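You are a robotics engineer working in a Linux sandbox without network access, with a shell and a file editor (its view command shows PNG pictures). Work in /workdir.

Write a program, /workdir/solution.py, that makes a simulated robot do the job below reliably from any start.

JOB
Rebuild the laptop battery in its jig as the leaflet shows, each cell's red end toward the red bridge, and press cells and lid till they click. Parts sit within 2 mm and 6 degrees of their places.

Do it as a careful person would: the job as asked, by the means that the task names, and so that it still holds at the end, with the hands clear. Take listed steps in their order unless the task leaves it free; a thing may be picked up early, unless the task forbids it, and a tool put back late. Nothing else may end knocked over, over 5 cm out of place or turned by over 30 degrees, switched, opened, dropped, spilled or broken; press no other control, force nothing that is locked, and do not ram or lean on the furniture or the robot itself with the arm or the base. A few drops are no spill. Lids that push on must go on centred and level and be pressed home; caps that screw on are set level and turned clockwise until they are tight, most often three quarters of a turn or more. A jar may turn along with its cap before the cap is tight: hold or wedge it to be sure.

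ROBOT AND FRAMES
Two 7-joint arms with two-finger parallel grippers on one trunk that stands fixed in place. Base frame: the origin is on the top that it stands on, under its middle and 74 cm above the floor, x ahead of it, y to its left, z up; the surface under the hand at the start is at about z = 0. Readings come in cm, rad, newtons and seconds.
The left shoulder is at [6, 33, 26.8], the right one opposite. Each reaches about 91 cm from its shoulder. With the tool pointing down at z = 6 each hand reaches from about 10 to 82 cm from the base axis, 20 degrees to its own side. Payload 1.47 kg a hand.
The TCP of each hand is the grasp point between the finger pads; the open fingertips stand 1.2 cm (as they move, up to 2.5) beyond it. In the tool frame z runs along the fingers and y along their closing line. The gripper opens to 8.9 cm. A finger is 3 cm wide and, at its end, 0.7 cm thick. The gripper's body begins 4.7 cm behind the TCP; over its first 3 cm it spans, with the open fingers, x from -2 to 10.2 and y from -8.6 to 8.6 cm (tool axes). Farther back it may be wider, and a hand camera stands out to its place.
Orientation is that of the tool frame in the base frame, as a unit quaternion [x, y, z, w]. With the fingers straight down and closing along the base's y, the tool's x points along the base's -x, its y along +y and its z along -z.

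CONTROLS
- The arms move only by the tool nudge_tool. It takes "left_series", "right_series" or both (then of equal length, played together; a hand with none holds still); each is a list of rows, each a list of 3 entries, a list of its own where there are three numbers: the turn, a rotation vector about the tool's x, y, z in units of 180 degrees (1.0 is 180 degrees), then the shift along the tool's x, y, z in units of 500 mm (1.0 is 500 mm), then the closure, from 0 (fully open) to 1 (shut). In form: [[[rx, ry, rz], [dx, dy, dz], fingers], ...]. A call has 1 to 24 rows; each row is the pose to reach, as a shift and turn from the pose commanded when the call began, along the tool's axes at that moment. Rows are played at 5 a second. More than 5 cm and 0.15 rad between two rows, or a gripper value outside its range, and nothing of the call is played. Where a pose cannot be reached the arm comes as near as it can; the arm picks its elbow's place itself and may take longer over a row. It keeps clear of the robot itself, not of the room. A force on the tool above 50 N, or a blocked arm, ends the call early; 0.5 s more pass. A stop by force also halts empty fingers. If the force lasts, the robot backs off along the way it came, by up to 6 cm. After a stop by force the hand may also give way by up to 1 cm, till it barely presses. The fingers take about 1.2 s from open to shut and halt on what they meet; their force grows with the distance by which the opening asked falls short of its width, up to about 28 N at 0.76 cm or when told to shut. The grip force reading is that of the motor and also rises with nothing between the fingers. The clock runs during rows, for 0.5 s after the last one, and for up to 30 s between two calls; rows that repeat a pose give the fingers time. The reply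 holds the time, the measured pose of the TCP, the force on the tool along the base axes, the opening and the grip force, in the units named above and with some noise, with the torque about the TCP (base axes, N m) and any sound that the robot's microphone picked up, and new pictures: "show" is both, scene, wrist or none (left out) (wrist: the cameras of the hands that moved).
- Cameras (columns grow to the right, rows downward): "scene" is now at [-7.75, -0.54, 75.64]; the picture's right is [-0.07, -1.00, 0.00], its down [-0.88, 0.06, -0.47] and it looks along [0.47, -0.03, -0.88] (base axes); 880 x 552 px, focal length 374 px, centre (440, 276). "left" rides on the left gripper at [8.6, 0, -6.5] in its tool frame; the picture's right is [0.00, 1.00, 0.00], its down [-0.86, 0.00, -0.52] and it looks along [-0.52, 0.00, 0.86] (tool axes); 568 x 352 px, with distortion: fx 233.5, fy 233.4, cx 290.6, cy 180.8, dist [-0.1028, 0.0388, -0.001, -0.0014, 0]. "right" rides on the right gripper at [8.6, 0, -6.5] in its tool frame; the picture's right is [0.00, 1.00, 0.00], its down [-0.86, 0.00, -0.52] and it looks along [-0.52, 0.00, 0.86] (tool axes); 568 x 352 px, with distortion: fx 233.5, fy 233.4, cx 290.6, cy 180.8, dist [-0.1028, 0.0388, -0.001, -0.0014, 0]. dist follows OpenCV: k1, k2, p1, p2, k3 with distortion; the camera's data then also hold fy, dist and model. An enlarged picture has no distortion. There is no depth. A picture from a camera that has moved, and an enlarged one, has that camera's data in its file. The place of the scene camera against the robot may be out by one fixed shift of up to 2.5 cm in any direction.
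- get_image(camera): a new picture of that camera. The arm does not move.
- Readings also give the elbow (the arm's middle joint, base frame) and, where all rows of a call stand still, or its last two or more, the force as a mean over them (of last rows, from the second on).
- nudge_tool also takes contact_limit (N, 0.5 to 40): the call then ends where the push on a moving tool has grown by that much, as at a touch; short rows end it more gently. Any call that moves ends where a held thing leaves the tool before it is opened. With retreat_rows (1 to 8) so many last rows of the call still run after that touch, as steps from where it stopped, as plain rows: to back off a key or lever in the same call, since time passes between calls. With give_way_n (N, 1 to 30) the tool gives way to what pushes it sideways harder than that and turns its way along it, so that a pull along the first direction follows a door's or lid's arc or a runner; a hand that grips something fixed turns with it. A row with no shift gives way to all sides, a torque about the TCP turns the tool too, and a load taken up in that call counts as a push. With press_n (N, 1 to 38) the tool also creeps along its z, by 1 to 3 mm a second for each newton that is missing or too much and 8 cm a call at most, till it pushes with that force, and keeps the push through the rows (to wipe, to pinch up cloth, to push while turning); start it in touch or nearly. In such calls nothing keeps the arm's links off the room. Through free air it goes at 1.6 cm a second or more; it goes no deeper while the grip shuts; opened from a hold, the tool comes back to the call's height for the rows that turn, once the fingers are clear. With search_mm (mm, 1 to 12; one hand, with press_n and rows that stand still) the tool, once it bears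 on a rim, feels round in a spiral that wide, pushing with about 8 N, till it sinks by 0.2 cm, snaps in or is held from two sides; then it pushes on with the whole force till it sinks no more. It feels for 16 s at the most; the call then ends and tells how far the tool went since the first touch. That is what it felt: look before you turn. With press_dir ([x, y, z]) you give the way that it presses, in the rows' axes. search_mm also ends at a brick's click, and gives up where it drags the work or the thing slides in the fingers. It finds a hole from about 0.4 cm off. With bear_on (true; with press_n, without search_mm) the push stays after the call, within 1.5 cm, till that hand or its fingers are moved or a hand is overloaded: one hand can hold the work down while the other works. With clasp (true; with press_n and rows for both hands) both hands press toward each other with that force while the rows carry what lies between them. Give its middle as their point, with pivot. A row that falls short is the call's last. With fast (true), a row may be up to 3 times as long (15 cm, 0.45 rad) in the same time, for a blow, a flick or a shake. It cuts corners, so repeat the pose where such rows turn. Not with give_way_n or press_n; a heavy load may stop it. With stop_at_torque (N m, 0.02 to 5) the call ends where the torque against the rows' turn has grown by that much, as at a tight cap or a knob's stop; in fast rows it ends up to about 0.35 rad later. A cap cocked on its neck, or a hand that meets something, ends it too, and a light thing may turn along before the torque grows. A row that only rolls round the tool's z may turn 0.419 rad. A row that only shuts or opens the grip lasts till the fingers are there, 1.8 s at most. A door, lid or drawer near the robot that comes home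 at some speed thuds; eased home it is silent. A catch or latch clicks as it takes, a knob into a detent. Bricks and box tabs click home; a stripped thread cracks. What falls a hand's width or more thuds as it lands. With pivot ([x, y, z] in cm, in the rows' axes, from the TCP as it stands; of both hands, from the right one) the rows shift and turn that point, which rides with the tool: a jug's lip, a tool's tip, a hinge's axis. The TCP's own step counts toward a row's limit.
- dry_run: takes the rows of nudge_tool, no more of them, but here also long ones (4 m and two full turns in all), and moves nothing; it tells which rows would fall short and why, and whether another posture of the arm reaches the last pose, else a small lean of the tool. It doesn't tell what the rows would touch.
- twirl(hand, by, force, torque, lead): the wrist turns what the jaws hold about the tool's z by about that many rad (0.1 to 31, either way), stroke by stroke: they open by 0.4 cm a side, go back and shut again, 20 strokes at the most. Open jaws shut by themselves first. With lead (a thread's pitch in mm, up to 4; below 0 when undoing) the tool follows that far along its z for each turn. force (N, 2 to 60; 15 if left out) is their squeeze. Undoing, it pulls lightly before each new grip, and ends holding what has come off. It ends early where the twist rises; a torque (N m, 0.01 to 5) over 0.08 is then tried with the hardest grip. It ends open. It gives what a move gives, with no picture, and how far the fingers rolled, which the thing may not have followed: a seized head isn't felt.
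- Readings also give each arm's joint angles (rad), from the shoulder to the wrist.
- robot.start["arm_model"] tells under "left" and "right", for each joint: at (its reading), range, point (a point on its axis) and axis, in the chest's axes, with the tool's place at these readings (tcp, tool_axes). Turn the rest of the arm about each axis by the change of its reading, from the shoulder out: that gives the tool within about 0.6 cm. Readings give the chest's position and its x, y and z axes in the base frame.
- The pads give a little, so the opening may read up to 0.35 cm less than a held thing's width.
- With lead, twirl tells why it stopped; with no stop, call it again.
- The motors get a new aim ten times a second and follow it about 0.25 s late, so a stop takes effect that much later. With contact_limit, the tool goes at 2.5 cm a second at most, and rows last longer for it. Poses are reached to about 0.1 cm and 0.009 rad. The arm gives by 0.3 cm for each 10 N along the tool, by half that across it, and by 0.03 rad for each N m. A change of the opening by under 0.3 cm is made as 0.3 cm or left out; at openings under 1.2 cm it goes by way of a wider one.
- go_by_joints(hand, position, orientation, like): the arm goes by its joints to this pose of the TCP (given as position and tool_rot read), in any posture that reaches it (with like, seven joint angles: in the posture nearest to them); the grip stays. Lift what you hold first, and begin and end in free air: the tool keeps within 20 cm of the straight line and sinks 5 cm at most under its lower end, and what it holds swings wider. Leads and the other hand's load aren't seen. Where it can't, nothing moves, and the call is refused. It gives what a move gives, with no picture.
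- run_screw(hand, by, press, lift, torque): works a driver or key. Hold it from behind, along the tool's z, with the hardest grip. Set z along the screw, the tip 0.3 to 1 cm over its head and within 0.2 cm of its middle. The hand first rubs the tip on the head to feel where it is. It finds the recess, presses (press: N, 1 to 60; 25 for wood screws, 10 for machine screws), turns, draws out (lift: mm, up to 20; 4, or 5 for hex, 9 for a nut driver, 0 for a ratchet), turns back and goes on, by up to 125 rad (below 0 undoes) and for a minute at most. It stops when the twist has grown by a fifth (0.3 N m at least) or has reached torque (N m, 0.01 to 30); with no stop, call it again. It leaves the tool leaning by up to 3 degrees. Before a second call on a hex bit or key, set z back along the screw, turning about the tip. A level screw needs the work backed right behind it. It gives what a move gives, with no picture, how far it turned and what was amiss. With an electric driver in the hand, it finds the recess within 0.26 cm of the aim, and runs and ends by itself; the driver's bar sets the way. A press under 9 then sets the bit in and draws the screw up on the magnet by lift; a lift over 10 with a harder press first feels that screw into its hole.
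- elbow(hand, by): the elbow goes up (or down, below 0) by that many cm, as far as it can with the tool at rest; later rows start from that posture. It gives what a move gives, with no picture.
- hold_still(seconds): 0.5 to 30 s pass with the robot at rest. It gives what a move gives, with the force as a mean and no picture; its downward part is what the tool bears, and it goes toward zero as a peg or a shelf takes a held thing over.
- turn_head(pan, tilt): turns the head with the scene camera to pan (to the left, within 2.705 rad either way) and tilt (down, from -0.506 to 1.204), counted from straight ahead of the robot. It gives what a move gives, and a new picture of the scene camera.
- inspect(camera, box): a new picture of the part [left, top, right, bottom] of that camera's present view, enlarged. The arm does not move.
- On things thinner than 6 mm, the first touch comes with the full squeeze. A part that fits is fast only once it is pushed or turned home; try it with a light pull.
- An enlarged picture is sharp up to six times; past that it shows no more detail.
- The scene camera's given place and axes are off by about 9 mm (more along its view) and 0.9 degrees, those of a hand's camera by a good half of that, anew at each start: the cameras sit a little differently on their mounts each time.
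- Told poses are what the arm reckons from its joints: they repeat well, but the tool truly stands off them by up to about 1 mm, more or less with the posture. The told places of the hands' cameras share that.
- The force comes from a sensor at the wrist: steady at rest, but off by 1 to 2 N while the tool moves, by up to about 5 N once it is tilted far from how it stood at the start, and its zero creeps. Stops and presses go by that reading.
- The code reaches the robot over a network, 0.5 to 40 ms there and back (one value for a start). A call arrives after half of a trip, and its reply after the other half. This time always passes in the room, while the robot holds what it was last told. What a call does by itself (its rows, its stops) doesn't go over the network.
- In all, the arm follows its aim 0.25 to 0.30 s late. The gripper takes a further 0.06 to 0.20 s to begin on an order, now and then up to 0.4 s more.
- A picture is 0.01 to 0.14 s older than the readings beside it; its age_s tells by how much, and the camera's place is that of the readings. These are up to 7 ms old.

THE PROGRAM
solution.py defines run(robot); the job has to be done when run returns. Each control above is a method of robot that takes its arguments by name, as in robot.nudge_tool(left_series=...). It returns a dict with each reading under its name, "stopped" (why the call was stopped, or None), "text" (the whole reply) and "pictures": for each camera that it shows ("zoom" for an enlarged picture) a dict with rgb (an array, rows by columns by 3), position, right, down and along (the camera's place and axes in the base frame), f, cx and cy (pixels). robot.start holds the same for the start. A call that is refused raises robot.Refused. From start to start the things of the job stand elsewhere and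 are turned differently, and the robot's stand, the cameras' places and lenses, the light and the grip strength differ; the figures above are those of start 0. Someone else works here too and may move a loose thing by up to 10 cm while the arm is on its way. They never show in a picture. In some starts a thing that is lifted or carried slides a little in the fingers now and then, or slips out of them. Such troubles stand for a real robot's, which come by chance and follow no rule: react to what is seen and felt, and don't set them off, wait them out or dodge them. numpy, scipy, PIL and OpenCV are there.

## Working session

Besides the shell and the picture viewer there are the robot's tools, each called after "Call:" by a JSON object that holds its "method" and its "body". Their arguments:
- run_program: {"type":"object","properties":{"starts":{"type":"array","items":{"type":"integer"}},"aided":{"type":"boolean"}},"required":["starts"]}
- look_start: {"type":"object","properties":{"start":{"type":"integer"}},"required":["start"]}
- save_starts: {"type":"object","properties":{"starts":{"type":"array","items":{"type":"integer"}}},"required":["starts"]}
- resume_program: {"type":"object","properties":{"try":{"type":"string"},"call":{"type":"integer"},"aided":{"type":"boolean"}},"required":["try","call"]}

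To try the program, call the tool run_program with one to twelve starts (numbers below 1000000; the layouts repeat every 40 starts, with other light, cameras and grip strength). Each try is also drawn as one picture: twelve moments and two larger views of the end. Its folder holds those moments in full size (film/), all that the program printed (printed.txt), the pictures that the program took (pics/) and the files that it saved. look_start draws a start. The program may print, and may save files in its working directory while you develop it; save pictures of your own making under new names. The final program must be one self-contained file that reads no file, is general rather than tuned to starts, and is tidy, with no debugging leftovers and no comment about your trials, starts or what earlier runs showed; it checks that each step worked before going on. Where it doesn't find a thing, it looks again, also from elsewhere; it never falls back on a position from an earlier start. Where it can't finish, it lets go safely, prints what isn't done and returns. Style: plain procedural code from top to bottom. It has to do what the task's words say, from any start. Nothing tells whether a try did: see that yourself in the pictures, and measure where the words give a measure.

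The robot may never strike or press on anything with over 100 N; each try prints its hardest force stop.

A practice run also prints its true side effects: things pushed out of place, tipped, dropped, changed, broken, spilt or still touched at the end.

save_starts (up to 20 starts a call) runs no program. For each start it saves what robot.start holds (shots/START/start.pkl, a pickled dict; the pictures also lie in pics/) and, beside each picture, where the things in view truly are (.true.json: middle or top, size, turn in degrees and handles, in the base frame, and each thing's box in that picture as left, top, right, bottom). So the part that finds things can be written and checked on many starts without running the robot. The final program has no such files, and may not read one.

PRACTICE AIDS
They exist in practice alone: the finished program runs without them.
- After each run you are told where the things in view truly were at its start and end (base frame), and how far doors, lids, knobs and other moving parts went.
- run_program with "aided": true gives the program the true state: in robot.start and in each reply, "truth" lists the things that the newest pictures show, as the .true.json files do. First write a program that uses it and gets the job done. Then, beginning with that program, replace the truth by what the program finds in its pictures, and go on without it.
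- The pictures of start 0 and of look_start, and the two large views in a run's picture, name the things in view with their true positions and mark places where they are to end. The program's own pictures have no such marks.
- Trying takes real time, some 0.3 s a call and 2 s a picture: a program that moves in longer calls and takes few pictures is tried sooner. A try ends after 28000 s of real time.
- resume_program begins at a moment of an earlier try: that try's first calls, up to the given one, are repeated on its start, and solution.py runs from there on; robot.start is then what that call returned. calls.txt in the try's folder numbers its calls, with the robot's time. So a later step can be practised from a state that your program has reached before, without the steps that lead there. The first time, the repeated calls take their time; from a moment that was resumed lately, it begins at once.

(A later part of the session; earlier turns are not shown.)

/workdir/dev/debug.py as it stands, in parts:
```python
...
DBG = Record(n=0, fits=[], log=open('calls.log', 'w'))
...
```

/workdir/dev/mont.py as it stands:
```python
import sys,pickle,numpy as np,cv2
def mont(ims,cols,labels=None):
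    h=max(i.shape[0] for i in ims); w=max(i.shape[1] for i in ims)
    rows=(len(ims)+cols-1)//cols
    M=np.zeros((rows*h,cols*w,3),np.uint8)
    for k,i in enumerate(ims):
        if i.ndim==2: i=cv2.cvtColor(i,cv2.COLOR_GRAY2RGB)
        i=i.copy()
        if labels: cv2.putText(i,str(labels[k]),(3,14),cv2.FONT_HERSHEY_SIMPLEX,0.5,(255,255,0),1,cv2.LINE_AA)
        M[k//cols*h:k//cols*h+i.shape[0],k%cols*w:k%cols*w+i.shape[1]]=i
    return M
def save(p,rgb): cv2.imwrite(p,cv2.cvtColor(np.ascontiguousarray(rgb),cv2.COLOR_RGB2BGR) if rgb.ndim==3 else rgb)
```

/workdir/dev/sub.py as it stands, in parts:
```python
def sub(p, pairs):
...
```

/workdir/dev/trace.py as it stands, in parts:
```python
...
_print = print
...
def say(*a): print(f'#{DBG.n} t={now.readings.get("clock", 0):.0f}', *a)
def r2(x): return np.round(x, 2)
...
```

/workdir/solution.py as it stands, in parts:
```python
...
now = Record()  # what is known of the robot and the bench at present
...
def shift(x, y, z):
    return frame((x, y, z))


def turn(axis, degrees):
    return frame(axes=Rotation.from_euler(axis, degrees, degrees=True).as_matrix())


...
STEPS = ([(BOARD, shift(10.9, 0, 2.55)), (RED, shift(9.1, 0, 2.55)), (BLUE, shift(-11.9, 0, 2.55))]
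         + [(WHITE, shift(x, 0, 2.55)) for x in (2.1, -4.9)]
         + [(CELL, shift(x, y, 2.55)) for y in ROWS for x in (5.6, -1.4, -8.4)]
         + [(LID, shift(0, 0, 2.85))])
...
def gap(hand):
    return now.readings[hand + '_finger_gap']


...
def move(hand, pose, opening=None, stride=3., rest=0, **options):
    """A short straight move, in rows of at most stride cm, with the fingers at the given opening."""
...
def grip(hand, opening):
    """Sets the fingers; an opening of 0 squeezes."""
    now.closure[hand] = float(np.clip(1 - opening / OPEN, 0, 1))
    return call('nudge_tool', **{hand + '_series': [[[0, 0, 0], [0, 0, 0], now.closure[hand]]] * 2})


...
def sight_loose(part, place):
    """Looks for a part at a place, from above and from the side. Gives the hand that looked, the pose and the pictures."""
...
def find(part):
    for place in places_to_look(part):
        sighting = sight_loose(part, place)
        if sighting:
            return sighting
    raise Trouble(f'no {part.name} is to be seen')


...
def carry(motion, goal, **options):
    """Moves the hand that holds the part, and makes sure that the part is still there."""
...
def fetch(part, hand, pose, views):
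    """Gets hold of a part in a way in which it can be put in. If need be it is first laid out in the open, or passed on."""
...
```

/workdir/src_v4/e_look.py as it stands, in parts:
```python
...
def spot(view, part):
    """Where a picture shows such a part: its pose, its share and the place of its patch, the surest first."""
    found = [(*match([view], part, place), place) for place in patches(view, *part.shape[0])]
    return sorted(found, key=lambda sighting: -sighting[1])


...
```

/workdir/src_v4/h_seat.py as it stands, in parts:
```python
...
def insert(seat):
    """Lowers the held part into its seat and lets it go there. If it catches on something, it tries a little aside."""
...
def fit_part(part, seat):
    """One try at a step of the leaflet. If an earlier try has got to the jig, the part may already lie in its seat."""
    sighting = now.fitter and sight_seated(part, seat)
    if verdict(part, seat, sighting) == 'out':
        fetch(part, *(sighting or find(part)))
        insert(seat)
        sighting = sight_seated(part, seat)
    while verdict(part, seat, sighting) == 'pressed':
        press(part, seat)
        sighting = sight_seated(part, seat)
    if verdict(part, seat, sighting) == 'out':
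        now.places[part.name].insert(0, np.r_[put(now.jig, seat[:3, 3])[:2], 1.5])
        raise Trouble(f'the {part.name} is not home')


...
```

```bash
cd /workdir && sed -n '/STEP 2/,$p' runs/028_start153/trace.txt | cut -c1-210 | head -150; grep -n -i -E 'leant|out of reach|blocked' runs/028_*/calls.log | cut -c1-220 | head; grep -B4 -A3 STOP runs/028_start121/trace.txt runs/028_start143/trace.txt | cut -c1-200
```

```text
#121 t=176 STEP 2 blue bridge
#127 t=186 spot blue bridge [0.92]
#129 t=190 match blue bridge [ 24.89 -27.11   1.55  -0.2   -0.    -0.  ] 0.95
#129 t=190 hold left cost 4.8 fit width 0.4 lean 0 bite [2.77 0.75] held [  0.    -0.     2.31 -90.     0.   180.  ]
#132 t=195 refine [ 0.    0.   -0.    0.   -0.04 -0.02] [0.86, 0.67]
#135 t=202 grasp True gap 0.41 [ 0.03  0.04  0.01 -0.24 -0.28 -0.06]
#136 t=204 TROUBLE the blue bridge slipped out
fit_part: the blue bridge slipped out
#136 t=204 put down
#136 t=204   let go at [21.78 -5.82  3.63 89.82 -0.14 -0.19]
#141 t=211 check jig [ 30.77  -5.27  -0.06 -90.04   0.03  -0.11]
#145 t=218 spot blue bridge [0.95]
#147 t=219 match blue bridge [ 24.83 -27.08   1.55  -0.11   0.    -0.  ] 0.93
#147 t=219 hold left cost 4.1 fit width 0.4 lean 0 bite [2.77 0.75] held [  0.    -0.     2.31 -90.     0.   180.  ]
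#150 t=224 refine [ 0.01  0.    0.07  0.05 -0.01 -0.1 ] [0.91, 0.97]
#153 t=232 grasp True gap 0.41 [-0.05 -0.01  0.03 -0.11 -0.01 -0.37]
#157 t=238 STOP go_by_joints stopped (left hand): the held thing left the tool; the commanded pose is now the measured one
#157 t=238 TROUBLE the left arm was stopped (left hand): the held thing left the tool; the commanded pose is now the measured one
#157 t=238 TROUBLE the blue bridge slipped out
fit_part: the blue bridge slipped out
#157 t=238 put down
#157 t=238   let go at [ -12.      0.02    9.51 -179.79    0.45    0.11]
#161 t=243 check jig [ 30.74  -5.26  -0.   -90.23  -0.    -0.  ]
#168 t=253   jig [ 30.65  -5.23   0.07 -90.33  -0.    -0.06] [0.8, 0.84] [ 0.11  0.06 -0.07  0.05  0.06  0.32]
#168 t=253   seated [-0.04  0.57 -0.29 -5.08 17.67  1.02] [0.21, 0.55, 0.54, 0.55] out
#168 t=253 hold left cost 11.3 fit width 0.4 lean 39 bite [1.17 0.72] held [   0.     -0.      3.21  -90.      0.   -150.  ]
#172 t=260 refine [-0.02  0.02 -0.03  0.01 -0.    0.04] [0.55, 0.52]
#176 t=267 grasp False gap 1.4 
#176 t=267 hold left cost 13.1 fit width 0.4 lean 39 bite [1.17 0.72] held [   0.     -0.      3.21  -90.      0.   -150.  ]
#178 t=268 TROUBLE the blue bridge is not where it was seen
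#178 t=268 refine [-0.   -0.02 -0.01 -0.   -0.   -0.  ] [0.46, 0.3]
fit_part: the blue bridge is not where it was seen
#182 t=274 check jig [ 30.65  -5.23   0.07 -90.33  -0.    -0.06]
#188 t=282   jig [ 30.63  -5.23   0.07 -90.37   0.05  -0.05] [0.8, 0.84] [ 0.18  0.05 -0.02  0.01 -0.03  0.37]
#188 t=282   seated [-0.1   0.47 -0.32 -5.15 17.73  1.11] [0.25, 0.54, 0.51, 0.54] out
#188 t=282 hold left cost 13.0 fit width 0.4 lean 39 bite [1.17 0.72] held [   0.     -0.      3.21  -90.      0.   -150.  ]
#192 t=290 refine [-0.01  0.   -0.02  0.01 -0.01  0.03] [0.55, 0.54]
#196 t=296 grasp False gap 1.4 
#196 t=296 hold left cost 15.0 fit width 0.4 lean 30 bite [0.74 0.43] held [ -1.1   -0.     3.84 -90.     0.   150.  ]
#198 t=298 refine [ 0.01 -0.    0.01 -0.01 -0.    0.02] [0.52, 0.48]
#202 t=306 grasp False gap 1.4 
#202 t=306 hold left cost 15.4 fit width 0.4 lean 39 bite [1.17 0.72] held [   0.     -0.      3.21  -90.      0.   -150.  ]
#204 t=308 TROUBLE the blue bridge is not where it was seen
#204 t=308 refine [-0.    0.   -0.   -0.01  0.    0.03] [0.49, 0.07]
fit_part: the blue bridge is not where it was seen
#208 t=312 check jig [ 30.63  -5.23   0.07 -90.37   0.05  -0.05]
#214 t=320   jig [ 30.63  -5.2    0.06 -90.37   0.05  -0.05] [0.76, 0.85] [ 0.18  0.05  0.    0.03 -0.02  0.38]
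#214 t=320   seated [-0.08  0.63 -0.4  -0.92 16.53 -9.04] [0.16, 0.52, 0.53, 0.52] out
#214 t=320 hold left cost 20.6 fit width 0.4 lean 32 bite [0.74 0.43] held [ -1.1   -0.     3.84 -90.     0.   150.  ]
#219 t=328 refine [-0.14  0.03 -0.18  0.02 -0.   -0.08] [0.51, 0.84]
#223 t=336 grasp False gap 1.4 
#223 t=336 hold left cost 25.0 fit width 0.4 lean 17 bite [2.77 0.75] held [  0.    -0.     2.31 -90.     0.   180.  ]
#225 t=338 refine [-0.12  0.   -0.16  0.03 -0.   -0.08] [0.45, 0.6]
#229 t=344 grasp False gap 1.4 
#229 t=344 hold left cost 25.2 fit width 0.4 lean 17 bite [2.77 0.75] held [  0.    -0.     2.31 -90.     0.   180.  ]
#231 t=346 TROUBLE the blue bridge is not where it was seen
#231 t=346 refine [-0.04  0.01 -0.05  0.01 -0.   -0.  ] [0.44, 0.36]
fit_part: the blue bridge is not where it was seen
#235 t=349 check jig [ 30.63  -5.2    0.06 -90.37   0.05  -0.05]
#241 t=357   jig [ 30.66  -5.23   0.06 -90.25   0.04  -0.06] [0.78, 0.83] [ 0.12  0.04 -0.03  0.05 -0.01  0.1 ]
#241 t=357   seated [ -0.2    0.73  -0.4   25.14   2.28 171.02] [0.17, 0.55, 0.55, 0.55] out
#241 t=357 hold left cost 22.0 fit width 0.4 lean 50 bite [1.   0.86] held [ -0.55  -0.     3.29  90.    -0.   135.  ]
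#246 t=366 refine [ 0.16 -0.03 -0.21 -0.02  0.01 -0.05] [0.55, 0.67]
#250 t=372 grasp False gap 1.4 
#250 t=372 hold left cost 28.9 fit width 0.4 lean 17 bite [2.38 0.75] held [  1.65   0.     2.31  90.     0.   180.  ]
#252 t=374 TROUBLE the blue bridge is not where it was seen
#252 t=374 refine [ 0.04  0.01 -0.06 -0.   -0.01  0.01] [0.49, 0.38]
fit_part: the blue bridge is not where it was seen
#256 t=378 check jig [ 30.66  -5.23   0.06 -90.25   0.04  -0.06]
#262 t=386   jig [ 30.64  -5.22   0.04 -90.29   0.08  -0.02] [0.8, 0.87] [ 0.15  0.04  0.01 -0.04 -0.08  0.34]
#262 t=386   seated [-0.17  0.38 -0.34 -4.29 17.61 -2.28] [0.31, 0.54, 0.52, 0.54] out
#262 t=386 hold left cost 32.7 fit width 0.4 lean 18 bite [2.38 0.75] held [  1.65  -0.     2.31 -90.     0.   180.  ]
#266 t=393 refine [-0.01  0.   -0.01  0.   -0.    0.08] [0.5, 0.43]
#270 t=400 grasp False gap 1.4 
#270 t=400 hold left cost 33.8 fit width 0.4 lean 18 bite [2.77 0.75] held [ -0.55  -0.     2.31 -90.     0.   180.  ]
#272 t=401 refine [ 0.01 -0.    0.01 -0.01 -0.    0.04] [0.49, 0.5]
#276 t=408 grasp False gap 1.4 
#276 t=408 hold left cost 35.7 fit width 0.4 lean 18 bite [2.38 0.75] held [  1.65  -0.     2.31 -90.     0.   180.  ]
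#278 t=409 refine [ 0.    0.    0.   -0.01 -0.01 -0.  ] [0.5, 0.47]
#282 t=416 grasp False gap 1.4 
#282 t=416 hold left cost 36.4 fit width 0.4 lean 18 bite [2.77 0.75] held [ -0.55  -0.     2.31 -90.     0.   180.  ]
#284 t=417 refine [-0.   -0.   -0.01 -0.02 -0.    0.01] [0.5, 0.47]
#288 t=424 grasp False gap 1.4 
#288 t=424 hold left cost 38.4 fit width 0.4 lean 18 bite [2.77 0.75] held [ -0.55  -0.     2.31 -90.     0.   180.  ]
#290 t=425 refine [ 0.01  0.    0.01  0.   -0.   -0.01] [0.51, 0.48]
#294 t=432 grasp False gap 1.4 
#294 t=432 hold left cost 39.2 fit width 0.4 lean 18 bite [2.38 0.75] held [  1.65  -0.     2.31 -90.     0.   180.  ]
#296 t=434 TROUBLE the blue bridge is not where it was seen
#296 t=434 refine [-0.   -0.   -0.   -0.   -0.    0.01] [0.48, 0.4]
fit_part: the blue bridge is not where it was seen
#300 t=437 check jig [ 30.64  -5.22   0.04 -90.29   0.08  -0.02]
#306 t=445   jig [ 30.64  -5.19   0.05 -90.29   0.06  -0.04] [0.8, 0.88] [ 0.16  0.03 -0.01  0.   -0.03  0.27]
#306 t=445   seated [-0.18  0.46 -0.29  0.33 17.76 -6.93] [0.2, 0.5, 0.53, 0.5] out
#306 t=445 hold left cost 35.9 fit width 0.4 lean 48 bite [0.9 0.8] held [   0.     -0.      3.84  -90.      0.   -135.  ]
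#311 t=454 refine [-0.25  0.01 -0.33 -0.    0.    0.04] [0.56, 0.8]
#315 t=461 grasp False gap 1.4 
#315 t=461 hold left cost 31.6 fit width 0.4 lean 18 bite [2.38 0.75] held [ -1.65  -0.     2.31 -90.     0.   180.  ]
#318 t=464 refine [-0.02 -0.02 -0.04  0.01 -0.   -0.07] [0.48, 0.4]
#322 t=471 grasp False gap 1.4 
#322 t=471 hold left cost 32.8 fit width 0.4 lean 18 bite [2.77 0.75] held [  0.    -0.     2.31 -90.     0.   180.  ]
#324 t=472 refine [ 0.01 -0.01  0.01  0.02 -0.   -0.03] [0.5, 0.57]
#328 t=479 grasp False gap 1.4 
#328 t=479 hold left cost 36.2 fit width 0.4 lean 18 bite [2.77 0.75] held [  0.    -0.     2.31 -90.     0.   180.  ]
#330 t=480 refine [ 0.02  0.01  0.02  0.03 -0.   -0.04] [0.5, 0.57]
#334 t=487 grasp False gap 1.4 
#334 t=487 hold left cost 38.7 fit width 0.4 lean 18 bite [2.38 0.75] held [ -1.65  -0.     2.31 -90.     0.   180.  ]
#336 t=488 refine [-0.   -0.   -0.    0.02 -0.   -0.01] [0.52, 0.53]
#340 t=495 grasp False gap 1.4 
#340 t=495 hold left cost 41.1 fit width 0.4 lean 18 bite [2.38 0.75] held [  1.65  -0.     2.31 -90.     0.   180.  ]
#342 t=497 refine [-0.02 -0.01 -0.03  0.03 -0.   -0.03] [0.52, 0.66]
#346 t=503 grasp False gap 1.4 
#346 t=503 hold left cost 41.8 fit width 0.4 lean 18 bite [2.77 0.75] held [  0.    -0.     2.31 -90.     0.   180.  ]
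#348 t=505 refine [ 0.02  0.    0.02  0.02 -0.    0.  ] [0.54, 0.71]
#352 t=512 grasp False gap 1.4 
#352 t=512 hold left cost 43.8 fit width 0.4 lean 18 bite [2.38 0.75] held [ -1.65  -0.     2.31 -90.     0.   180.  ]
#354 t=513 refine [ 0.01  0.01  0.01  0.01 -0.    0.01] [0.52, 0.73]
#358 t=520 grasp False gap 1.4 
#358 t=520 hold left cost 46.3 fit width 0.4 lean 18 bite [2.38 0.75] held [  1.65  -0.     2.31 -90.     0.   180.  ]
#360 t=522 refine [-0.05 -0.01 -0.06  0.02 -0.   -0.  ] [0.5, 0.67]
#364 t=528 grasp False gap 1.4 
#364 t=528 hold left cost 46.7 fit width 0.4 lean 18 bite [2.38 0.75] held [ -1.65  -0.     2.31 -90.     0.   180.  ]
#366 t=530 refine [ 0.   -0.    0.    0.01 -0.01  0.01] [0.5, 0.73]
#370 t=537 grasp False gap 1.4 
#370 t=537 TROUBLE the fingers cannot get at the blue bridge
fit_part: the fingers cannot get at the blue bridge
#374 t=541 check jig [ 30.64  -5.19   0.05 -90.29   0.06  -0.04]
#380 t=549   jig [ 30.67  -5.22   0.08 -90.26   0.03  -0.06] [0.81, 0.84] [ 0.11  0.02 -0.03  0.07  0.03  0.15]
#380 t=549   seated [-0.22  0.28 -0.26  2.15 17.48 -8.6 ] [0.2, 0.52, 0.52, 0.52] out
#380 t=549 hold left cost 42.2 fit width 0.4 lean 47 bite [0.9 0.8] held [   0.     -0.      3.84  -90.      0.   -135.  ]
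#385 t=558 refine [-0.26 -0.   -0.34  0.01  0.01 -0.08] [0.54, 0.8]
#389 t=564 grasp False gap 1.4 
#389 t=564 hold left cost 36.6 fit width 0.4 lean 47 bite [0.9 0.8] held [   0.     -0.      3.84  -90.      0.   -135.  ]
#391 t=566 refine [-0.06 -0.04 -0.08  0.   -0.01  0.13] [0.55, 0.72]
#395 t=573 grasp False gap 1.4 
#395 t=573 hold right cost 49.6 fit width 0.4 lean 18 bite [2.38 0.75] held [ -1.65  -0.     2.31 -90.     0.   180.  ]
#402 t=584 TROUBLE the blue bridge is not where it was seen
#402 t=584 refine [ 0.09  0.02  0.12 -0.04  0.    0.06] [0.49, 0.15]
fit_part: the blue bridge is not where it was seen
#406 t=589 check jig [ 30.67  -5.22   0.08 -90.26   0.03  -0.06]
#413 t=600   jig [ 30.65  -5.23   0.05 -90.32   0.07  -0.05] [0.79, 0.88] [ 0.15  0.03  0.   -0.02 -0.06  0.4 ]
#413 t=600   seated [  -0.13   -0.18    0.06  -28.49  -23.39 -170.66] [0.26, 0.51, 0.5, 0.51] out
#413 t=600 hold left cost 14.5 fit width 0.4 lean 24 bite [0.74 0.43] held [  -1.1    -0.      3.84   90.      0.   -150.  ]
#417 t=608 TROUBLE the blue bridge is not where it was seen
#417 t=608 refine [ 0.06 -0.02 -0.08 -0.02  0.01  0.02] [0.47, 0.38]
fit_part: the blue bridge is not where it was seen
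#420 t=612 check jig [ 30.65  -5.23   0.05 -90.32   0.07  -0.05]
#420 t=612 do_step cpu 21.2
Not fitted: blue bridge, white bridge, white bridge, cell, cell, cell, cell, cell, cell, lid
#420 t=612 END
runs/028_start137/calls.log:1553:left hand out of reach, approached as far as the arm can: row 17 (row 17: the arm would meet the robot's body; short by 0.4 cm and 0.0 rad)
runs/028_start121/trace.txt-#205 t=314   jig [ 25.77  -0.2   -0.05 -90.1    0.06   0.04] [0.82, 0.99] [-0.06 -0.1   0.03 -0.02 -0.01  0.36]
runs/028_start121/trace.txt-#205 t=314   seated [ 0.   -0.06  0.02 -0.    0.52 -0.43] [0.74, 0.8, 0.81, 0.33] pressed
runs/028_start121/trace.txt-#205 t=314   press
runs/028_start121/trace.txt-#209 t=321 heard: snap 8
runs/028_start121/trace.txt:#209 t=321 STOP nudge_tool stopped in row 3 (left hand): the force on the tool passed its limit at 50 N (the readings are from after the stop); the commanded pose is now th
runs/028_start121/trace.txt-#213 t=322   jig [ 25.69  -0.2   -0.04 -89.69  -0.02   0.  ] [0.83, 0.96] [-0.07 -0.04  0.01  0.07  0.09 -0.12]
runs/028_start121/trace.txt-#213 t=322   seated [ 0.02 -0.02  0.01 -0.    2.08 -1.42] [0.85, 0.83, 0.83, 0.38] home
runs/028_start121/trace.txt-== checkpoint 6_213 at call 213
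--
runs/028_start121/trace.txt-#329 t=508 match cell [28.8  31.4   2.53 90.14  0.24  0.  ] 0.85
runs/028_start121/trace.txt-#329 t=508 hold right cost 6.3 fit width 1.8 lean 0 bite [2.7 0.6] held [ -0.    0.    1.9   0.    0.  180. ]
runs/028_start121/trace.txt-#336 t=519 refine [-0.02  0.06 -0.07 -0.   -0.12 -0.09] [0.87, 0.98]
runs/028_start121/trace.txt-#339 t=528 grasp True gap 1.8 [ 0.04 -0.01  0.03 -0.08 -0.12 -0.03]
runs/028_start121/trace.txt:#342 t=531 STOP go_by_joints stopped (right hand): the held thing left the tool; the commanded pose is now the measured one
runs/028_start121/trace.txt-#342 t=531 TROUBLE the right arm was stopped (right hand): the held thing left the tool; the commanded pose is now the measured one
runs/028_start121/trace.txt-#342 t=531 TROUBLE the cell slipped out
runs/028_start121/trace.txt-fit_part: the cell slipped out
--
runs/028_start143/trace.txt-#338 t=507   jig [ 30.83  -5.33  -0.06 -90.18   0.01  -0.07] [0.91, 0.76] [ 0.   -0.16  0.01  0.05 -0.04 -0.25]
runs/028_start143/trace.txt-#338 t=507   seated [ 0.    0.05 -0.01  0.   -0.23 -1.01] [0.58, 0.58, 0.58, 0.47] pressed
runs/028_start143/trace.txt-#338 t=507   press
runs/028_start143/trace.txt-#343 t=515 heard: snap 15
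runs/028_start143/trace.txt:#343 t=515 STOP nudge_tool stopped in row 2 (right hand): the force on the tool passed its limit at 50 N (the readings are from after the stop); the commanded pose is now t
runs/028_start143/trace.txt-#347 t=516   jig [ 30.83  -5.32  -0.06 -90.19   0.04  -0.09] [0.94, 0.74] [ 0.01 -0.17  0.01  0.09 -0.06 -0.25]
runs/028_start143/trace.txt-#347 t=516   seated [ 0.01  0.04 -0.01  0.   -1.29  1.04] [0.66, 0.64, 0.64, 0.44] home
runs/028_start143/trace.txt-== checkpoint 9_347 at call 347
```

View /workdir/runs/028_start153/film.png

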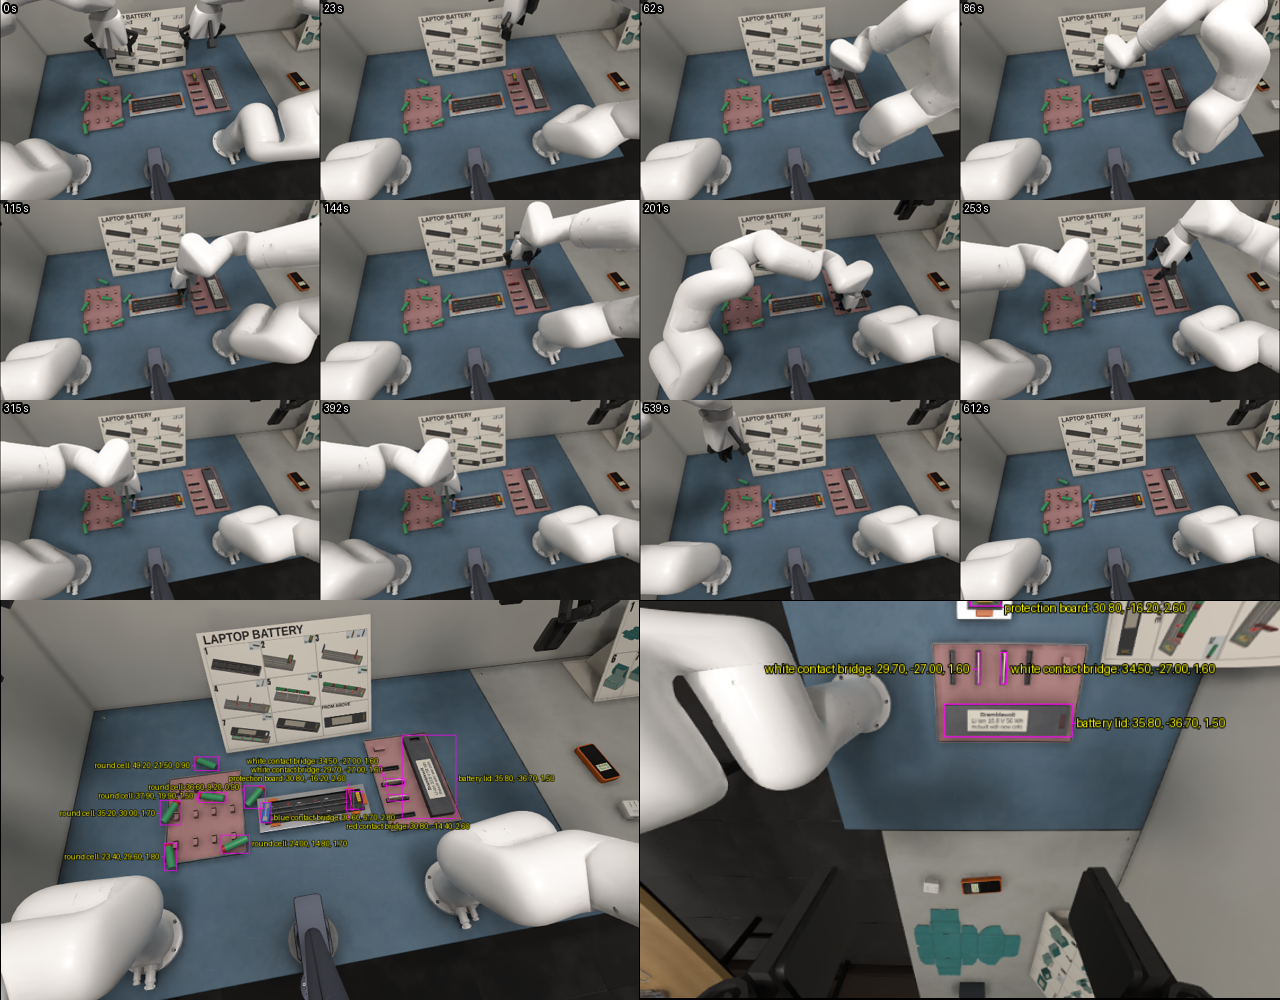

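```bash
cd /workdir && ls runs/028_start153 | grep -E 'fit_0(168|172|214|219)' ; cat dev/v.py; python3 dev/v.py 028_start153 2 'fit_0168_mis*' 'fit_0172_close*'
```

```text
fit_0168_jig0_0.jpg
fit_0168_jig1_0.jpg
fit_0168_mis_0.jpg
fit_0168_mis_1.jpg
fit_0172_close_0.jpg
fit_0172_close_1.jpg
fit_0172_close_2.jpg
fit_0214_jig0_0.jpg
fit_0214_jig1_0.jpg
fit_0214_mis_0.jpg
fit_0214_mis_1.jpg
fit_0219_close_0.jpg
fit_0219_close_1.jpg
fit_0219_close_2.jpg
import sys,glob
sys.path.insert(0,'/workdir/dev')
from mont import *
# v.py run cols pattern... (pattern may end with @a:b)
run=sorted(glob.glob('/workdir/runs/*'))[-1] if sys.argv[1]=='-' else glob.glob('/workdir/runs/'+sys.argv[1]+'*')[0]
fs=[]
for p in sys.argv[3:]:
    p,_,sl=p.partition('@'); f=sorted(glob.glob(run+'/'+p))
    fs+=eval('f['+(sl or ':')+']')
print(run,len(fs))
save('/workdir/view/a.png',mont([cv2.imread(f)[...,::-1] for f in fs],int(sys.argv[2]),[f.split('/')[-1] for f in fs]))
/workdir/runs/028_start153 5
```

View /workdir/view/a.png

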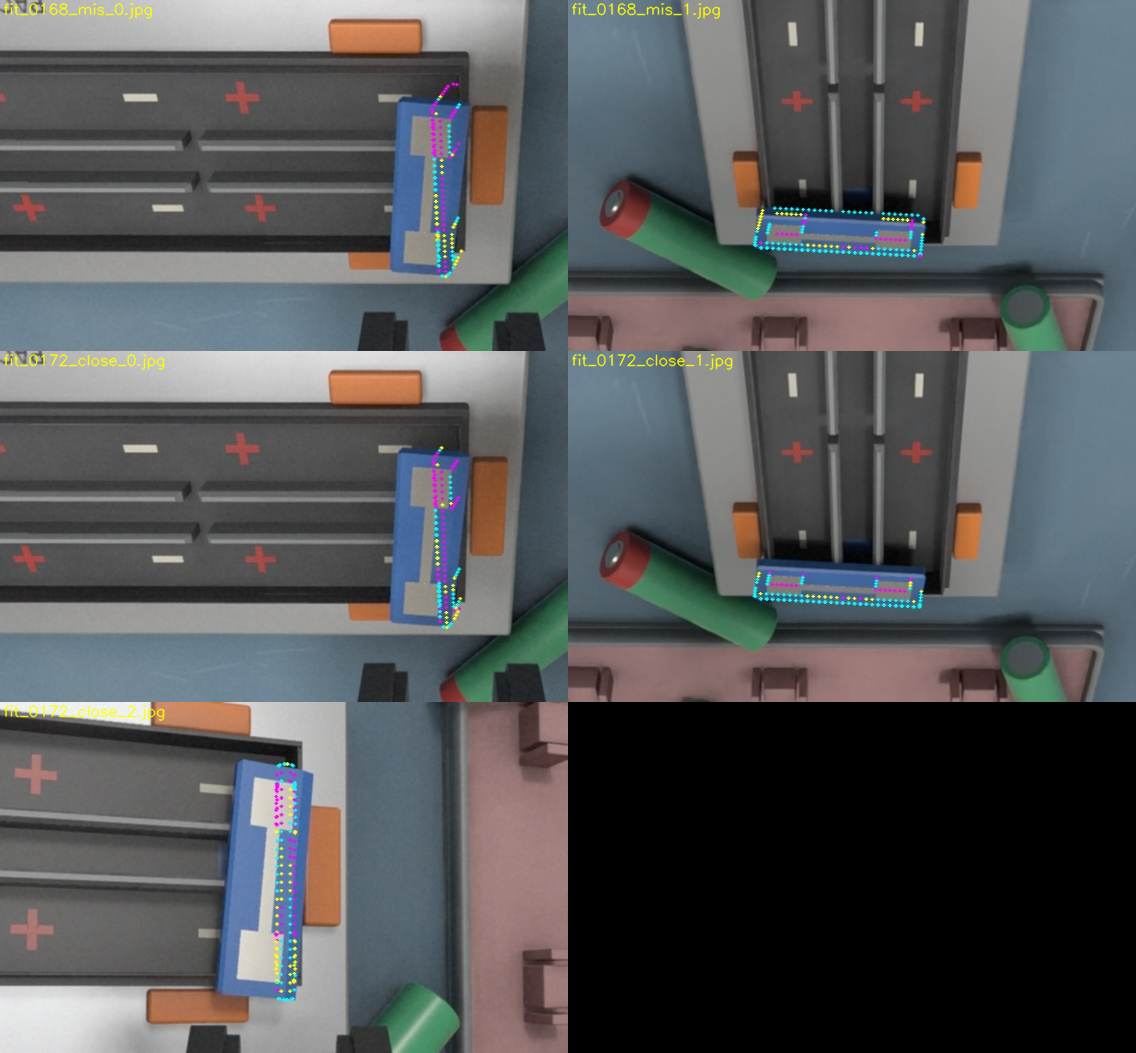

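```bash
cd /workdir && python3 - <<'E'
import sys; sys.path.insert(0,'dev')
from sub import sub
sub('src/h_seat.py',[('''        fetch(part, *(sighting or find(part)))
''','''        if sighting:
            sighting = sight_loose(part, sighting[1][:3, 3]) or sighting
        fetch(part, *(sighting or find(part)))
''')])
E
cat > dev/chaos.py <<'E'

# development only: lets parts go over the jig to exercise the recovery
LIMIT, MAXT = 2500, 60
DBG.dropped, DBG.rng = set(), None
_watch = watch
def watch(hand, part, seat):
    if DBG.rng is None: DBG.rng = np.random.default_rng(int(abs(now.robot.start['pictures']['scene']['rgb'].astype(int).sum())))
    k = len(now.done)
    if now.holding and k not in DBG.dropped and k in CHAOS:
        DBG.dropped.add(k); h = now.holding.hand
        off = DBG.rng.normal(size=2) * (1.5, 1.)
        move(h, shift(*(now.jig[:3, :2] @ off)) @ now.aimed[h] @ turn('z', DBG.rng.normal() * 12))
        say('CHAOS drop', part.name, r2(off)); DBG.troubles.append(f'|drop{k}|')
        grip(h, gap(h) + 2); carry(move, now.aimed[h])
    _watch(hand, part, seat)
_run3 = _run
def run(robot):
    try: _run3(robot)
    except BaseException: _print(traceback.format_exc()[-500:])
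    say('END'); _print('done', len(now.done), 'calls', DBG.n, 'troubles', len(DBG.troubles))
E
cat > dev/c.sh <<'E'
#!/bin/bash
# c.sh "steps" [last step]: traced build with drops
cd /workdir; cat src/*.py dev/debug.py dev/trace.py dev/chaos.py > solution.py; echo "RESUME=''; CHAOS=$1" >> solution.py
if [ -n "$2" ]; then echo "STEPS=STEPS[:$2]" >> solution.py; fi; python3 -m py_compile solution.py
E
chmod +x dev/c.sh; dev/c.sh "[0,1,2,3,4]" 5
```

```text
(no output)
```

Call:
{"method": "run_program", "body": {"starts": [153,121,146,149]}}

```text
start 153: the program ran to its end; ended at 468 s after 309 calls; force stops 0; side effects: none; picture: runs/029_start153/film.png
truly, at the start (base frame, cm): protection board middle [43.6, -28.5, 2.1], turned 90.0 degrees; blue contact bridge middle [25.0, -27.0, 1.6], turned 0.0 degrees; white contact bridge middle [29.8, -27.0, 1.6], turned 0.0 degrees; white contact bridge middle [34.6, -27.0, 1.6], turned 0.0 degrees; red contact bridge middle [39.4, -27.0, 1.6], turned 0.0 degrees; round cell middle [23.4, 29.6, 1.8], turned 13.0 degrees; round cell middle [24.0, 14.8, 1.7], turned 106.0 degrees; round cell middle [35.2, 30.0, 1.7], turned -28.0 degrees; round cell middle [36.6, 9.2, 0.9], turned -43.0 degrees; round cell middle [37.9, 19.9, 1.5], turned 71.0 degrees; round cell middle [49.2, 21.5, 0.9], turned 56.0 degrees; battery lid middle [35.8, -36.7, 1.5], turned 0.0 degrees; pack parts tray middle [35.8, -32.2, 0.8], turned -90.0 degrees; battery shell middle [30.8, -5.2, 2.0], turned -90.0 degrees; cell tray middle [33.8, 21.8, 1.0], turned -90.0 degrees; pack jig middle [30.8, -5.2, 1.0], turned -90.0 degrees
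truly, at the end (base frame, cm): protection board middle [30.8, -16.2, 2.6], turned -90.0 degrees; blue contact bridge middle [30.8, 6.6, 2.6], turned -90.0 degrees; white contact bridge middle [30.8, -7.4, 2.6], turned -90.0 degrees; white contact bridge middle [30.8, -0.4, 2.6], turned 90.0 degrees; red contact bridge middle [30.8, -14.4, 2.6], turned 90.0 degrees; round cell middle [23.4, 29.6, 1.8], turned 13.0 degrees; round cell middle [24.0, 14.8, 1.7], turned 106.0 degrees; round cell middle [35.2, 30.0, 1.7], turned -28.0 degrees; round cell middle [36.6, 9.2, 0.9], turned -43.0 degrees; round cell middle [37.9, 19.9, 1.5], turned 71.0 degrees; round cell middle [49.2, 21.5, 0.9], turned 56.0 degrees; battery lid middle [35.7, -36.7, 1.5], turned 0.0 degrees
done 5 calls 309 troubles 11

start 121: the program ran to its end; ended at 1037 s after 686 calls; force stops 0; side effects: none; picture: runs/029_start121/film.png
truly, at the start (base frame, cm): protection board middle [42.2, -21.3, 2.6], turned 1.0 degrees; blue contact bridge middle [20.9, -22.4, 1.6], turned 1.0 degrees; white contact bridge middle [25.7, -22.3, 1.6], turned 1.0 degrees; white contact bridge middle [30.5, -22.1, 1.6], turned 1.0 degrees; red contact bridge middle [35.3, -22.0, 1.6], turned 1.0 degrees; round cell middle [40.5, 37.6, 1.6], turned -105.0 degrees; round cell middle [17.3, 19.9, 1.9], turned 38.0 degrees; round cell middle [28.8, 31.3, 2.5], turned 90.0 degrees; round cell middle [32.7, 35.9, 1.9], turned 87.0 degrees; round cell middle [45.3, 26.9, 0.9], turned 133.0 degrees; round cell middle [36.3, 22.3, 2.5], turned 90.0 degrees; battery lid middle [31.9, -31.8, 1.5], turned 1.0 degrees; cell tray middle [28.8, 26.8, 1.0], turned -90.0 degrees; battery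 leaflet middle [58.2, -0.6, 13.3], turned -90.0 degrees; pack parts tray middle [31.8, -27.3, 0.8], turned -89.0 degrees; battery shell middle [25.8, -0.2, 2.0], turned -90.0 degrees
truly, at the end (base frame, cm): protection board middle [25.8, -11.1, 2.6], turned -90.0 degrees; blue contact bridge middle [25.8, 11.7, 2.6], turned -90.0 degrees; white contact bridge middle [25.8, 4.7, 2.6], turned 90.0 degrees; white contact bridge middle [25.8, -2.3, 2.6], turned 90.0 degrees; red contact bridge middle [25.8, -9.2, 2.6], turned 90.0 degrees; round cell middle [40.5, 37.6, 1.6], turned -105.0 degrees; round cell middle [17.3, 19.9, 1.9], turned 38.0 degrees; round cell middle [28.8, 31.3, 2.5], turned 90.0 degrees; round cell middle [32.7, 35.9, 1.9], turned 87.0 degrees; round cell middle [45.3, 26.9, 0.9], turned 133.0 degrees; round cell middle [36.3, 22.3, 2.5], turned 90.0 degrees; battery lid middle [31.9, -31.8, 1.5], turned 1.0 degrees
solution.py:1397: UserWarning: Gimbal lock detected. Setting third angle to zero since it is not possible to uniquely determine all angles.
  if after: after(r, *a, **k)
done 5 calls 686 troubles 26

start 146: the program ran to its end; ended at 1587 s after 1193 calls; force stops 0; side effects: none; picture: runs/029_start146/film.png
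truly, at the start (base frame, cm): protection board middle [44.9, -35.2, 1.6], turned 94.0 degrees; blue contact bridge middle [24.9, -32.2, 1.6], turned -1.0 degrees; white contact bridge middle [29.7, -32.3, 1.6], turned -1.0 degrees; white contact bridge middle [34.5, -32.3, 1.6], turned -1.0 degrees; red contact bridge middle [39.3, -32.4, 1.6], turned -1.0 degrees; round cell middle [38.2, 28.0, 0.9], turned -7.0 degrees; round cell middle [30.2, 21.7, 1.5], turned -93.0 degrees; round cell middle [14.9, 18.1, 0.9], turned -58.0 degrees; round cell middle [16.6, 9.1, 0.9], turned -47.0 degrees; round cell middle [37.7, 19.4, 1.5], turned 56.0 degrees; round cell middle [48.1, 20.7, 0.9], turned 97.0 degrees; battery lid middle [35.5, -42.0, 1.5], turned -1.0 degrees; pack parts tray middle [35.6, -37.5, 0.8], turned -91.0 degrees; cell tray middle [33.8, 16.8, 1.0], turned -90.0 degrees; battery shell middle [30.8, -10.2, 2.0], turned -90.0 degrees; battery leaflet middle [61.8, -10.4, 13.3], turned -90.0 degrees
truly, at the end (base frame, cm): protection board middle [32.2, -29.2, 1.8], turned 154.0 degrees; blue contact bridge middle [24.9, -32.2, 1.6], turned -1.0 degrees; white contact bridge middle [29.7, -32.3, 1.6], turned -1.0 degrees; white contact bridge middle [34.5, -32.3, 1.6], turned -1.0 degrees; red contact bridge middle [39.3, -32.4, 1.6], turned -1.0 degrees; round cell middle [38.2, 28.0, 0.9], turned -7.0 degrees; round cell middle [30.2, 21.7, 1.5], turned -93.0 degrees; round cell middle [14.9, 18.1, 0.9], turned -58.0 degrees; round cell middle [16.6, 9.1, 0.9], turned -47.0 degrees; round cell middle [37.7, 19.4, 1.5], turned 56.0 degrees; round cell middle [48.1, 20.7, 0.9], turned 97.0 degrees; battery lid middle [35.5, -42.0, 1.5],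 turned -1.0 degrees
done 0 calls 1121 troubles 11

start 149: the program ran to its end; ended at 841 s after 601 calls; force stops 0; side effects: none; picture: runs/029_start149/film.png
truly, at the start (base frame, cm): protection board middle [46.2, -28.7, 2.3], turned 41.0 degrees; blue contact bridge middle [25.0, -25.4, 1.6], turned -4.0 degrees; white contact bridge middle [29.8, -25.8, 1.6], turned -4.0 degrees; white contact bridge middle [34.6, -26.2, 1.6], turned -4.0 degrees; red contact bridge middle [39.4, -26.5, 1.6], turned -4.0 degrees; round cell middle [32.1, 13.7, 1.8], turned 110.0 degrees; round cell middle [29.1, 25.0, 1.5], turned 66.0 degrees; round cell middle [32.5, 30.1, 1.5], turned -1.0 degrees; round cell middle [36.4, 9.3, 0.9], turned 133.0 degrees; round cell middle [39.7, 22.5, 1.5], turned -3.0 degrees; round cell middle [48.2, 26.6, 1.5], turned 178.0 degrees; battery lid middle [35.1, -35.9, 1.5], turned -4.0 degrees; battery leaflet middle [62.3, -13.8, 13.3], turned -90.0 degrees; cell tray middle [33.8, 21.8, 1.0], turned -90.0 degrees; battery shell middle [30.8, -5.2, 2.0], turned -90.0 degrees; pack parts tray middle [35.4, -31.4, 0.8], turned -94.0 degrees
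truly, at the end (base frame, cm): protection board middle [30.8, -16.1, 2.6], turned -90.0 degrees; blue contact bridge middle [31.5, 9.7, 0.2], turned 86.0 degrees; white contact bridge middle [29.8, -25.8, 1.6], turned -4.0 degrees; white contact bridge middle [34.6, -26.2, 1.6], turned -4.0 degrees; red contact bridge middle [30.8, -14.4, 2.6], turned 90.0 degrees; round cell middle [31.9, 13.9, 1.8], turned 113.0 degrees; round cell middle [29.1, 25.0, 1.5], turned 66.0 degrees; round cell middle [32.5, 30.1, 1.5], turned -1.0 degrees; round cell middle [36.6, 9.1, 0.9], turned 133.0 degrees; round cell middle [39.7, 22.5, 1.5], turned -3.0 degrees; round cell middle [48.2, 26.6, 1.5], turned 178.0 degrees; battery lid middle [35.1, -35.9, 1.5], turned -4.0 degrees
solution.py:1397: UserWarning: Gimbal lock detected. Setting third angle to zero since it is not possible to uniquely determine all angles.
  if after: after(r, *a, **k)
done 2 calls 601 troubles 15
```

```bash
cd /workdir && f(){ grep -E 'STEP|CHAOS|TROUBLE|match|hold |grasp|hand over|put down|seated' $1 | sed -e 's/ held \[.*//' -e 's/t=[0-9]* //' -e 's/  */ /g' | cut -c1-130; }; echo 146; f runs/029_start146/trace.txt | head -60; echo 149; f runs/029_start149/trace.txt | sed -n '/STEP 2/,$p' | head -60
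```

```text
146
#33 STEP 0 board
#41 match board [ 44.85 -35.14 1.54 93.91 -0. -0.24] 0.9
#41 hold right cost 5.4 fit width 0.9 lean 0 bite [1.71 0.8 ]
#47 grasp True gap 0.87 [ 0.03 -0. 0.05 -0.04 -0.03 0.05]
#51 CHAOS drop board [2.98 0.57]
#53 TROUBLE the board slipped out
#53 put down
#63 seated [ 0. 0. -0. -0. 0. 0.] [0.0, 0.0, 0.0, 0.0] out
#176 TROUBLE no board is to be seen
#185 seated [-0. -0. 0. 0. -0. -0.] [0.0, 0.0, 0.0, 0.0] out
#293 TROUBLE no board is to be seen
#302 seated [ 0. -0. 0. -0. -0. -0.] [0.0, 0.0, 0.0, 0.0] out
#412 TROUBLE no board is to be seen
#421 seated [ 0. 0. 0. 0. -0. -0.] [0.0, 0.0, 0.0, 0.0] out
#529 TROUBLE no board is to be seen
#538 seated [ 0. 0. -0. -0. 0. 0.] [0.0, 0.0, 0.0, 0.0] out
#647 TROUBLE no board is to be seen
#656 seated [ 0. -0. 0. 0. 0. -0.] [0.0, 0.0, 0.0, 0.0] out
#765 TROUBLE no board is to be seen
#774 seated [ 0. 0. 0. -0. 0. 0.] [0.0, 0.0, 0.0, 0.0] out
#882 TROUBLE no board is to be seen
#891 seated [-0. 0. 0. 0. -0. -0.] [0.0, 0.0, 0.0, 0.0] out
#1000 TROUBLE no board is to be seen
#1009 seated [ 0. -0. 0. 0. -0. -0.] [0.0, 0.0, 0.0, 0.0] out
#1118 TROUBLE no board is to be seen
149
#158 STEP 2 blue bridge
#165 match blue bridge [ 25.08 -25.41 1.55 175.65 0. 0. ] 0.97
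#165 hold left cost 3.3 fit width 0.4 lean 0 bite [2.77 0.75]
#172 grasp True gap 0.39 [ 0.02 0.01 -0.01 -0.01 0.2 -0.19]
#177 CHAOS drop blue bridge [-2.08 1.37]
#179 TROUBLE the blue bridge slipped out
#179 put down
#190 seated [-2.37 1.18 -1.73 -0.02 16.6 0.12] [0.16, 0.28, 0.65, 0.28] out
#197 match blue bridge [ 32.04 9.16 0.98 -89.84 25.77 0.52] 0.8
#197 hold left cost 22.3 fit width 0.4 lean 30 bite [2.13 0.67]
#200 TROUBLE the blue bridge is not where it was seen
#210 seated [ 0. 0. 0. 0. -0. 0.] [0.11, 0.26, 0.27, 0.26] out
#218 match blue bridge [ 32.01 9.04 1.05 -89.88 16.44 0.55] 0.73
#218 hold left cost 20.3 fit width 0.4 lean 16 bite [2.77 0.75]
#221 TROUBLE the blue bridge is not where it was seen
#231 seated [-2.37 1.18 -1.72 -0.22 16.51 0.15] [0.13, 0.24, 0.65, 0.24] out
#239 match blue bridge [ 32.06 9.19 0.94 -89.89 27.19 0.44] 0.82
#239 hold left cost 23.0 fit width 0.4 lean 31 bite [2.01 0.66]
#246 grasp False gap 1.36 
#246 hold left cost 23.7 fit width 0.4 lean 31 bite [2.01 0.66]
#252 grasp False gap 1.36 
#252 hold left cost 24.5 fit width 0.4 lean 31 bite [2. 0.65]
#258 grasp False gap 1.36 
#258 hold left cost 25.9 fit width 0.4 lean 31 bite [2. 0.65]
#264 grasp False gap 1.36 
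#264 hold left cost 26.6 fit width 0.4 lean 31 bite [2. 0.65]
#270 grasp False gap 1.36 
#270 hold left cost 27.9 fit width 0.4 lean 31 bite [2. 0.65]
#276 grasp False gap 1.36 
#276 hold left cost 28.3 fit width 0.4 lean 31 bite [2. 0.65]
#282 grasp False gap 1.36 
#282 hold left cost 29.3 fit width 0.4 lean 31 bite [2. 0.65]
#288 grasp False gap 1.36 
#288 hold left cost 29.8 fit width 0.4 lean 31 bite [2. 0.65]
#294 grasp False gap 1.36 
#294 hold left cost 30.8 fit width 0.4 lean 31 bite [2. 0.65]
#296 TROUBLE the blue bridge is not where it was seen
#306 seated [ 0. 0. 0. 0. -0. -0.] [0.14, 0.29, 0.23, 0.29] out
#313 match blue bridge [32.04 8.96 1.55 90.4 -0. 0. ] 0.45
#317 match blue bridge [ 32.1 9.42 0.61 78.24 -3.48 -21.38] 0.55
#317 hold left cost 31.2 fit width 0.4 lean 22 bite [2.38 0.75]
#324 grasp False gap 1.36 
#324 hold left cost 28.6 free width 0.4 lean 7 bite [2.63 1.15]
#330 grasp False gap 1.36 
#330 hold left cost 33.4 free width 0.4 lean 9 bite [3.35 2.42]
#336 grasp False gap 1.36 
#336 hold left cost 40.8 free width 0.4 lean 7 bite [2.63 1.15]
#342 grasp False gap 1.36 
#342 hold left cost 45.7 free width 0.4 lean 9 bite [3.35 2.42]
#348 grasp False gap 1.36 
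#348 hold left cost 50.6 fit width 0.4 lean 7 bite [2.24 0.71]
#354 grasp False gap 1.36 
#354 hold left cost 52.0 fit width 0.4 lean 37 bite [2.3 0.72]
#361 grasp False gap 1.36 
#361 hold left cost 55.9 fit width 0.4 lean 37 bite [2.3 0.72]
#367 grasp False gap 1.36 
#367 hold left cost 59.5 free width 0.4 lean 39 bite [1.41 1.33]
#375 grasp False gap 1.36 
#375 hold left cost 60.4 free width 0.4 lean 38 bite [1.41 1.33]
#381 grasp False gap 1.36 
```

```bash
cd /workdir && ls runs/029_start146 | grep spot.jpg | head -30 | tr '\n' ' '; grep -E 'spot|survey' runs/029_start146/trace.txt | head -30 | cut -c1-120 | tr '\n' ';'; python3 - <<'E'
import sys,glob
sys.path.insert(0,'/workdir/dev')
from mont import *
fs=sorted(glob.glob('runs/029_start146/fit_00[7-9]*spot.jpg'))[:4]+sorted(glob.glob('runs/029_start149/fit_0197_match*.jpg'))
save('/workdir/view/a.png',mont([cv2.imread(f)[...,::-1] for f in fs],2,[f.split('/')[-1] for f in fs]))
E
```

```text
fit_0039_spot.jpg fit_0068_spot.jpg fit_0069_spot.jpg fit_0077_spot.jpg fit_0078_spot.jpg fit_0080_spot.jpg fit_0081_spot.jpg fit_0083_spot.jpg fit_0084_spot.jpg fit_0086_spot.jpg fit_0087_spot.jpg fit_0089_spot.jpg fit_0090_spot.jpg fit_0095_spot.jpg fit_0096_spot.jpg fit_0116_spot.jpg fit_0117_spot.jpg fit_0122_spot.jpg fit_0123_spot.jpg fit_0127_spot.jpg fit_0128_spot.jpg fit_0132_spot.jpg fit_0133_spot.jpg fit_0138_spot.jpg fit_0139_spot.jpg fit_0141_spot.jpg fit_0142_spot.jpg fit_0146_spot.jpg fit_0147_spot.jpg fit_0152_spot.jpg #37 t=39 survey board:(45,-35) red bridge:(39,-32) blue bridge:(25,-32) white bridge:(35,-32)(30,-32)(31,22)(26,1)(52,1);#39 t=44 spot board [0.99, 0.21];#68 t=94 spot board [];#69 t=94 spot board [];#75 t=100 survey board:(32,-29) red bridge:(39,-32) blue bridge:(25,-32) white bridge:(35,-32)(30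,-32)(31,23)(26,1)(1,-4;#77 t=104 spot board [];#78 t=104 spot board [];#80 t=106 spot board [];#81 t=106 spot board [];#83 t=109 spot board [];#84 t=109 spot board [];#86 t=112 spot board [];#87 t=112 spot board [];#89 t=114 spot board [];#90 t=114 spot board [];#95 t=122 spot board [];#96 t=122 spot board [];#116 t=173 spot board [];#117 t=173 spot board [];#122 t=183 spot board [];#123 t=183 spot board [0.96];#127 t=189 spot board [];#128 t=189 spot board [];#132 t=194 spot board [];#133 t=194 spot board [];#138 t=201 spot board [];#139 t=201 spot board [];#141 t=204 spot board [];#142 t=204 spot board [];#146 t=210 spot board [];
```

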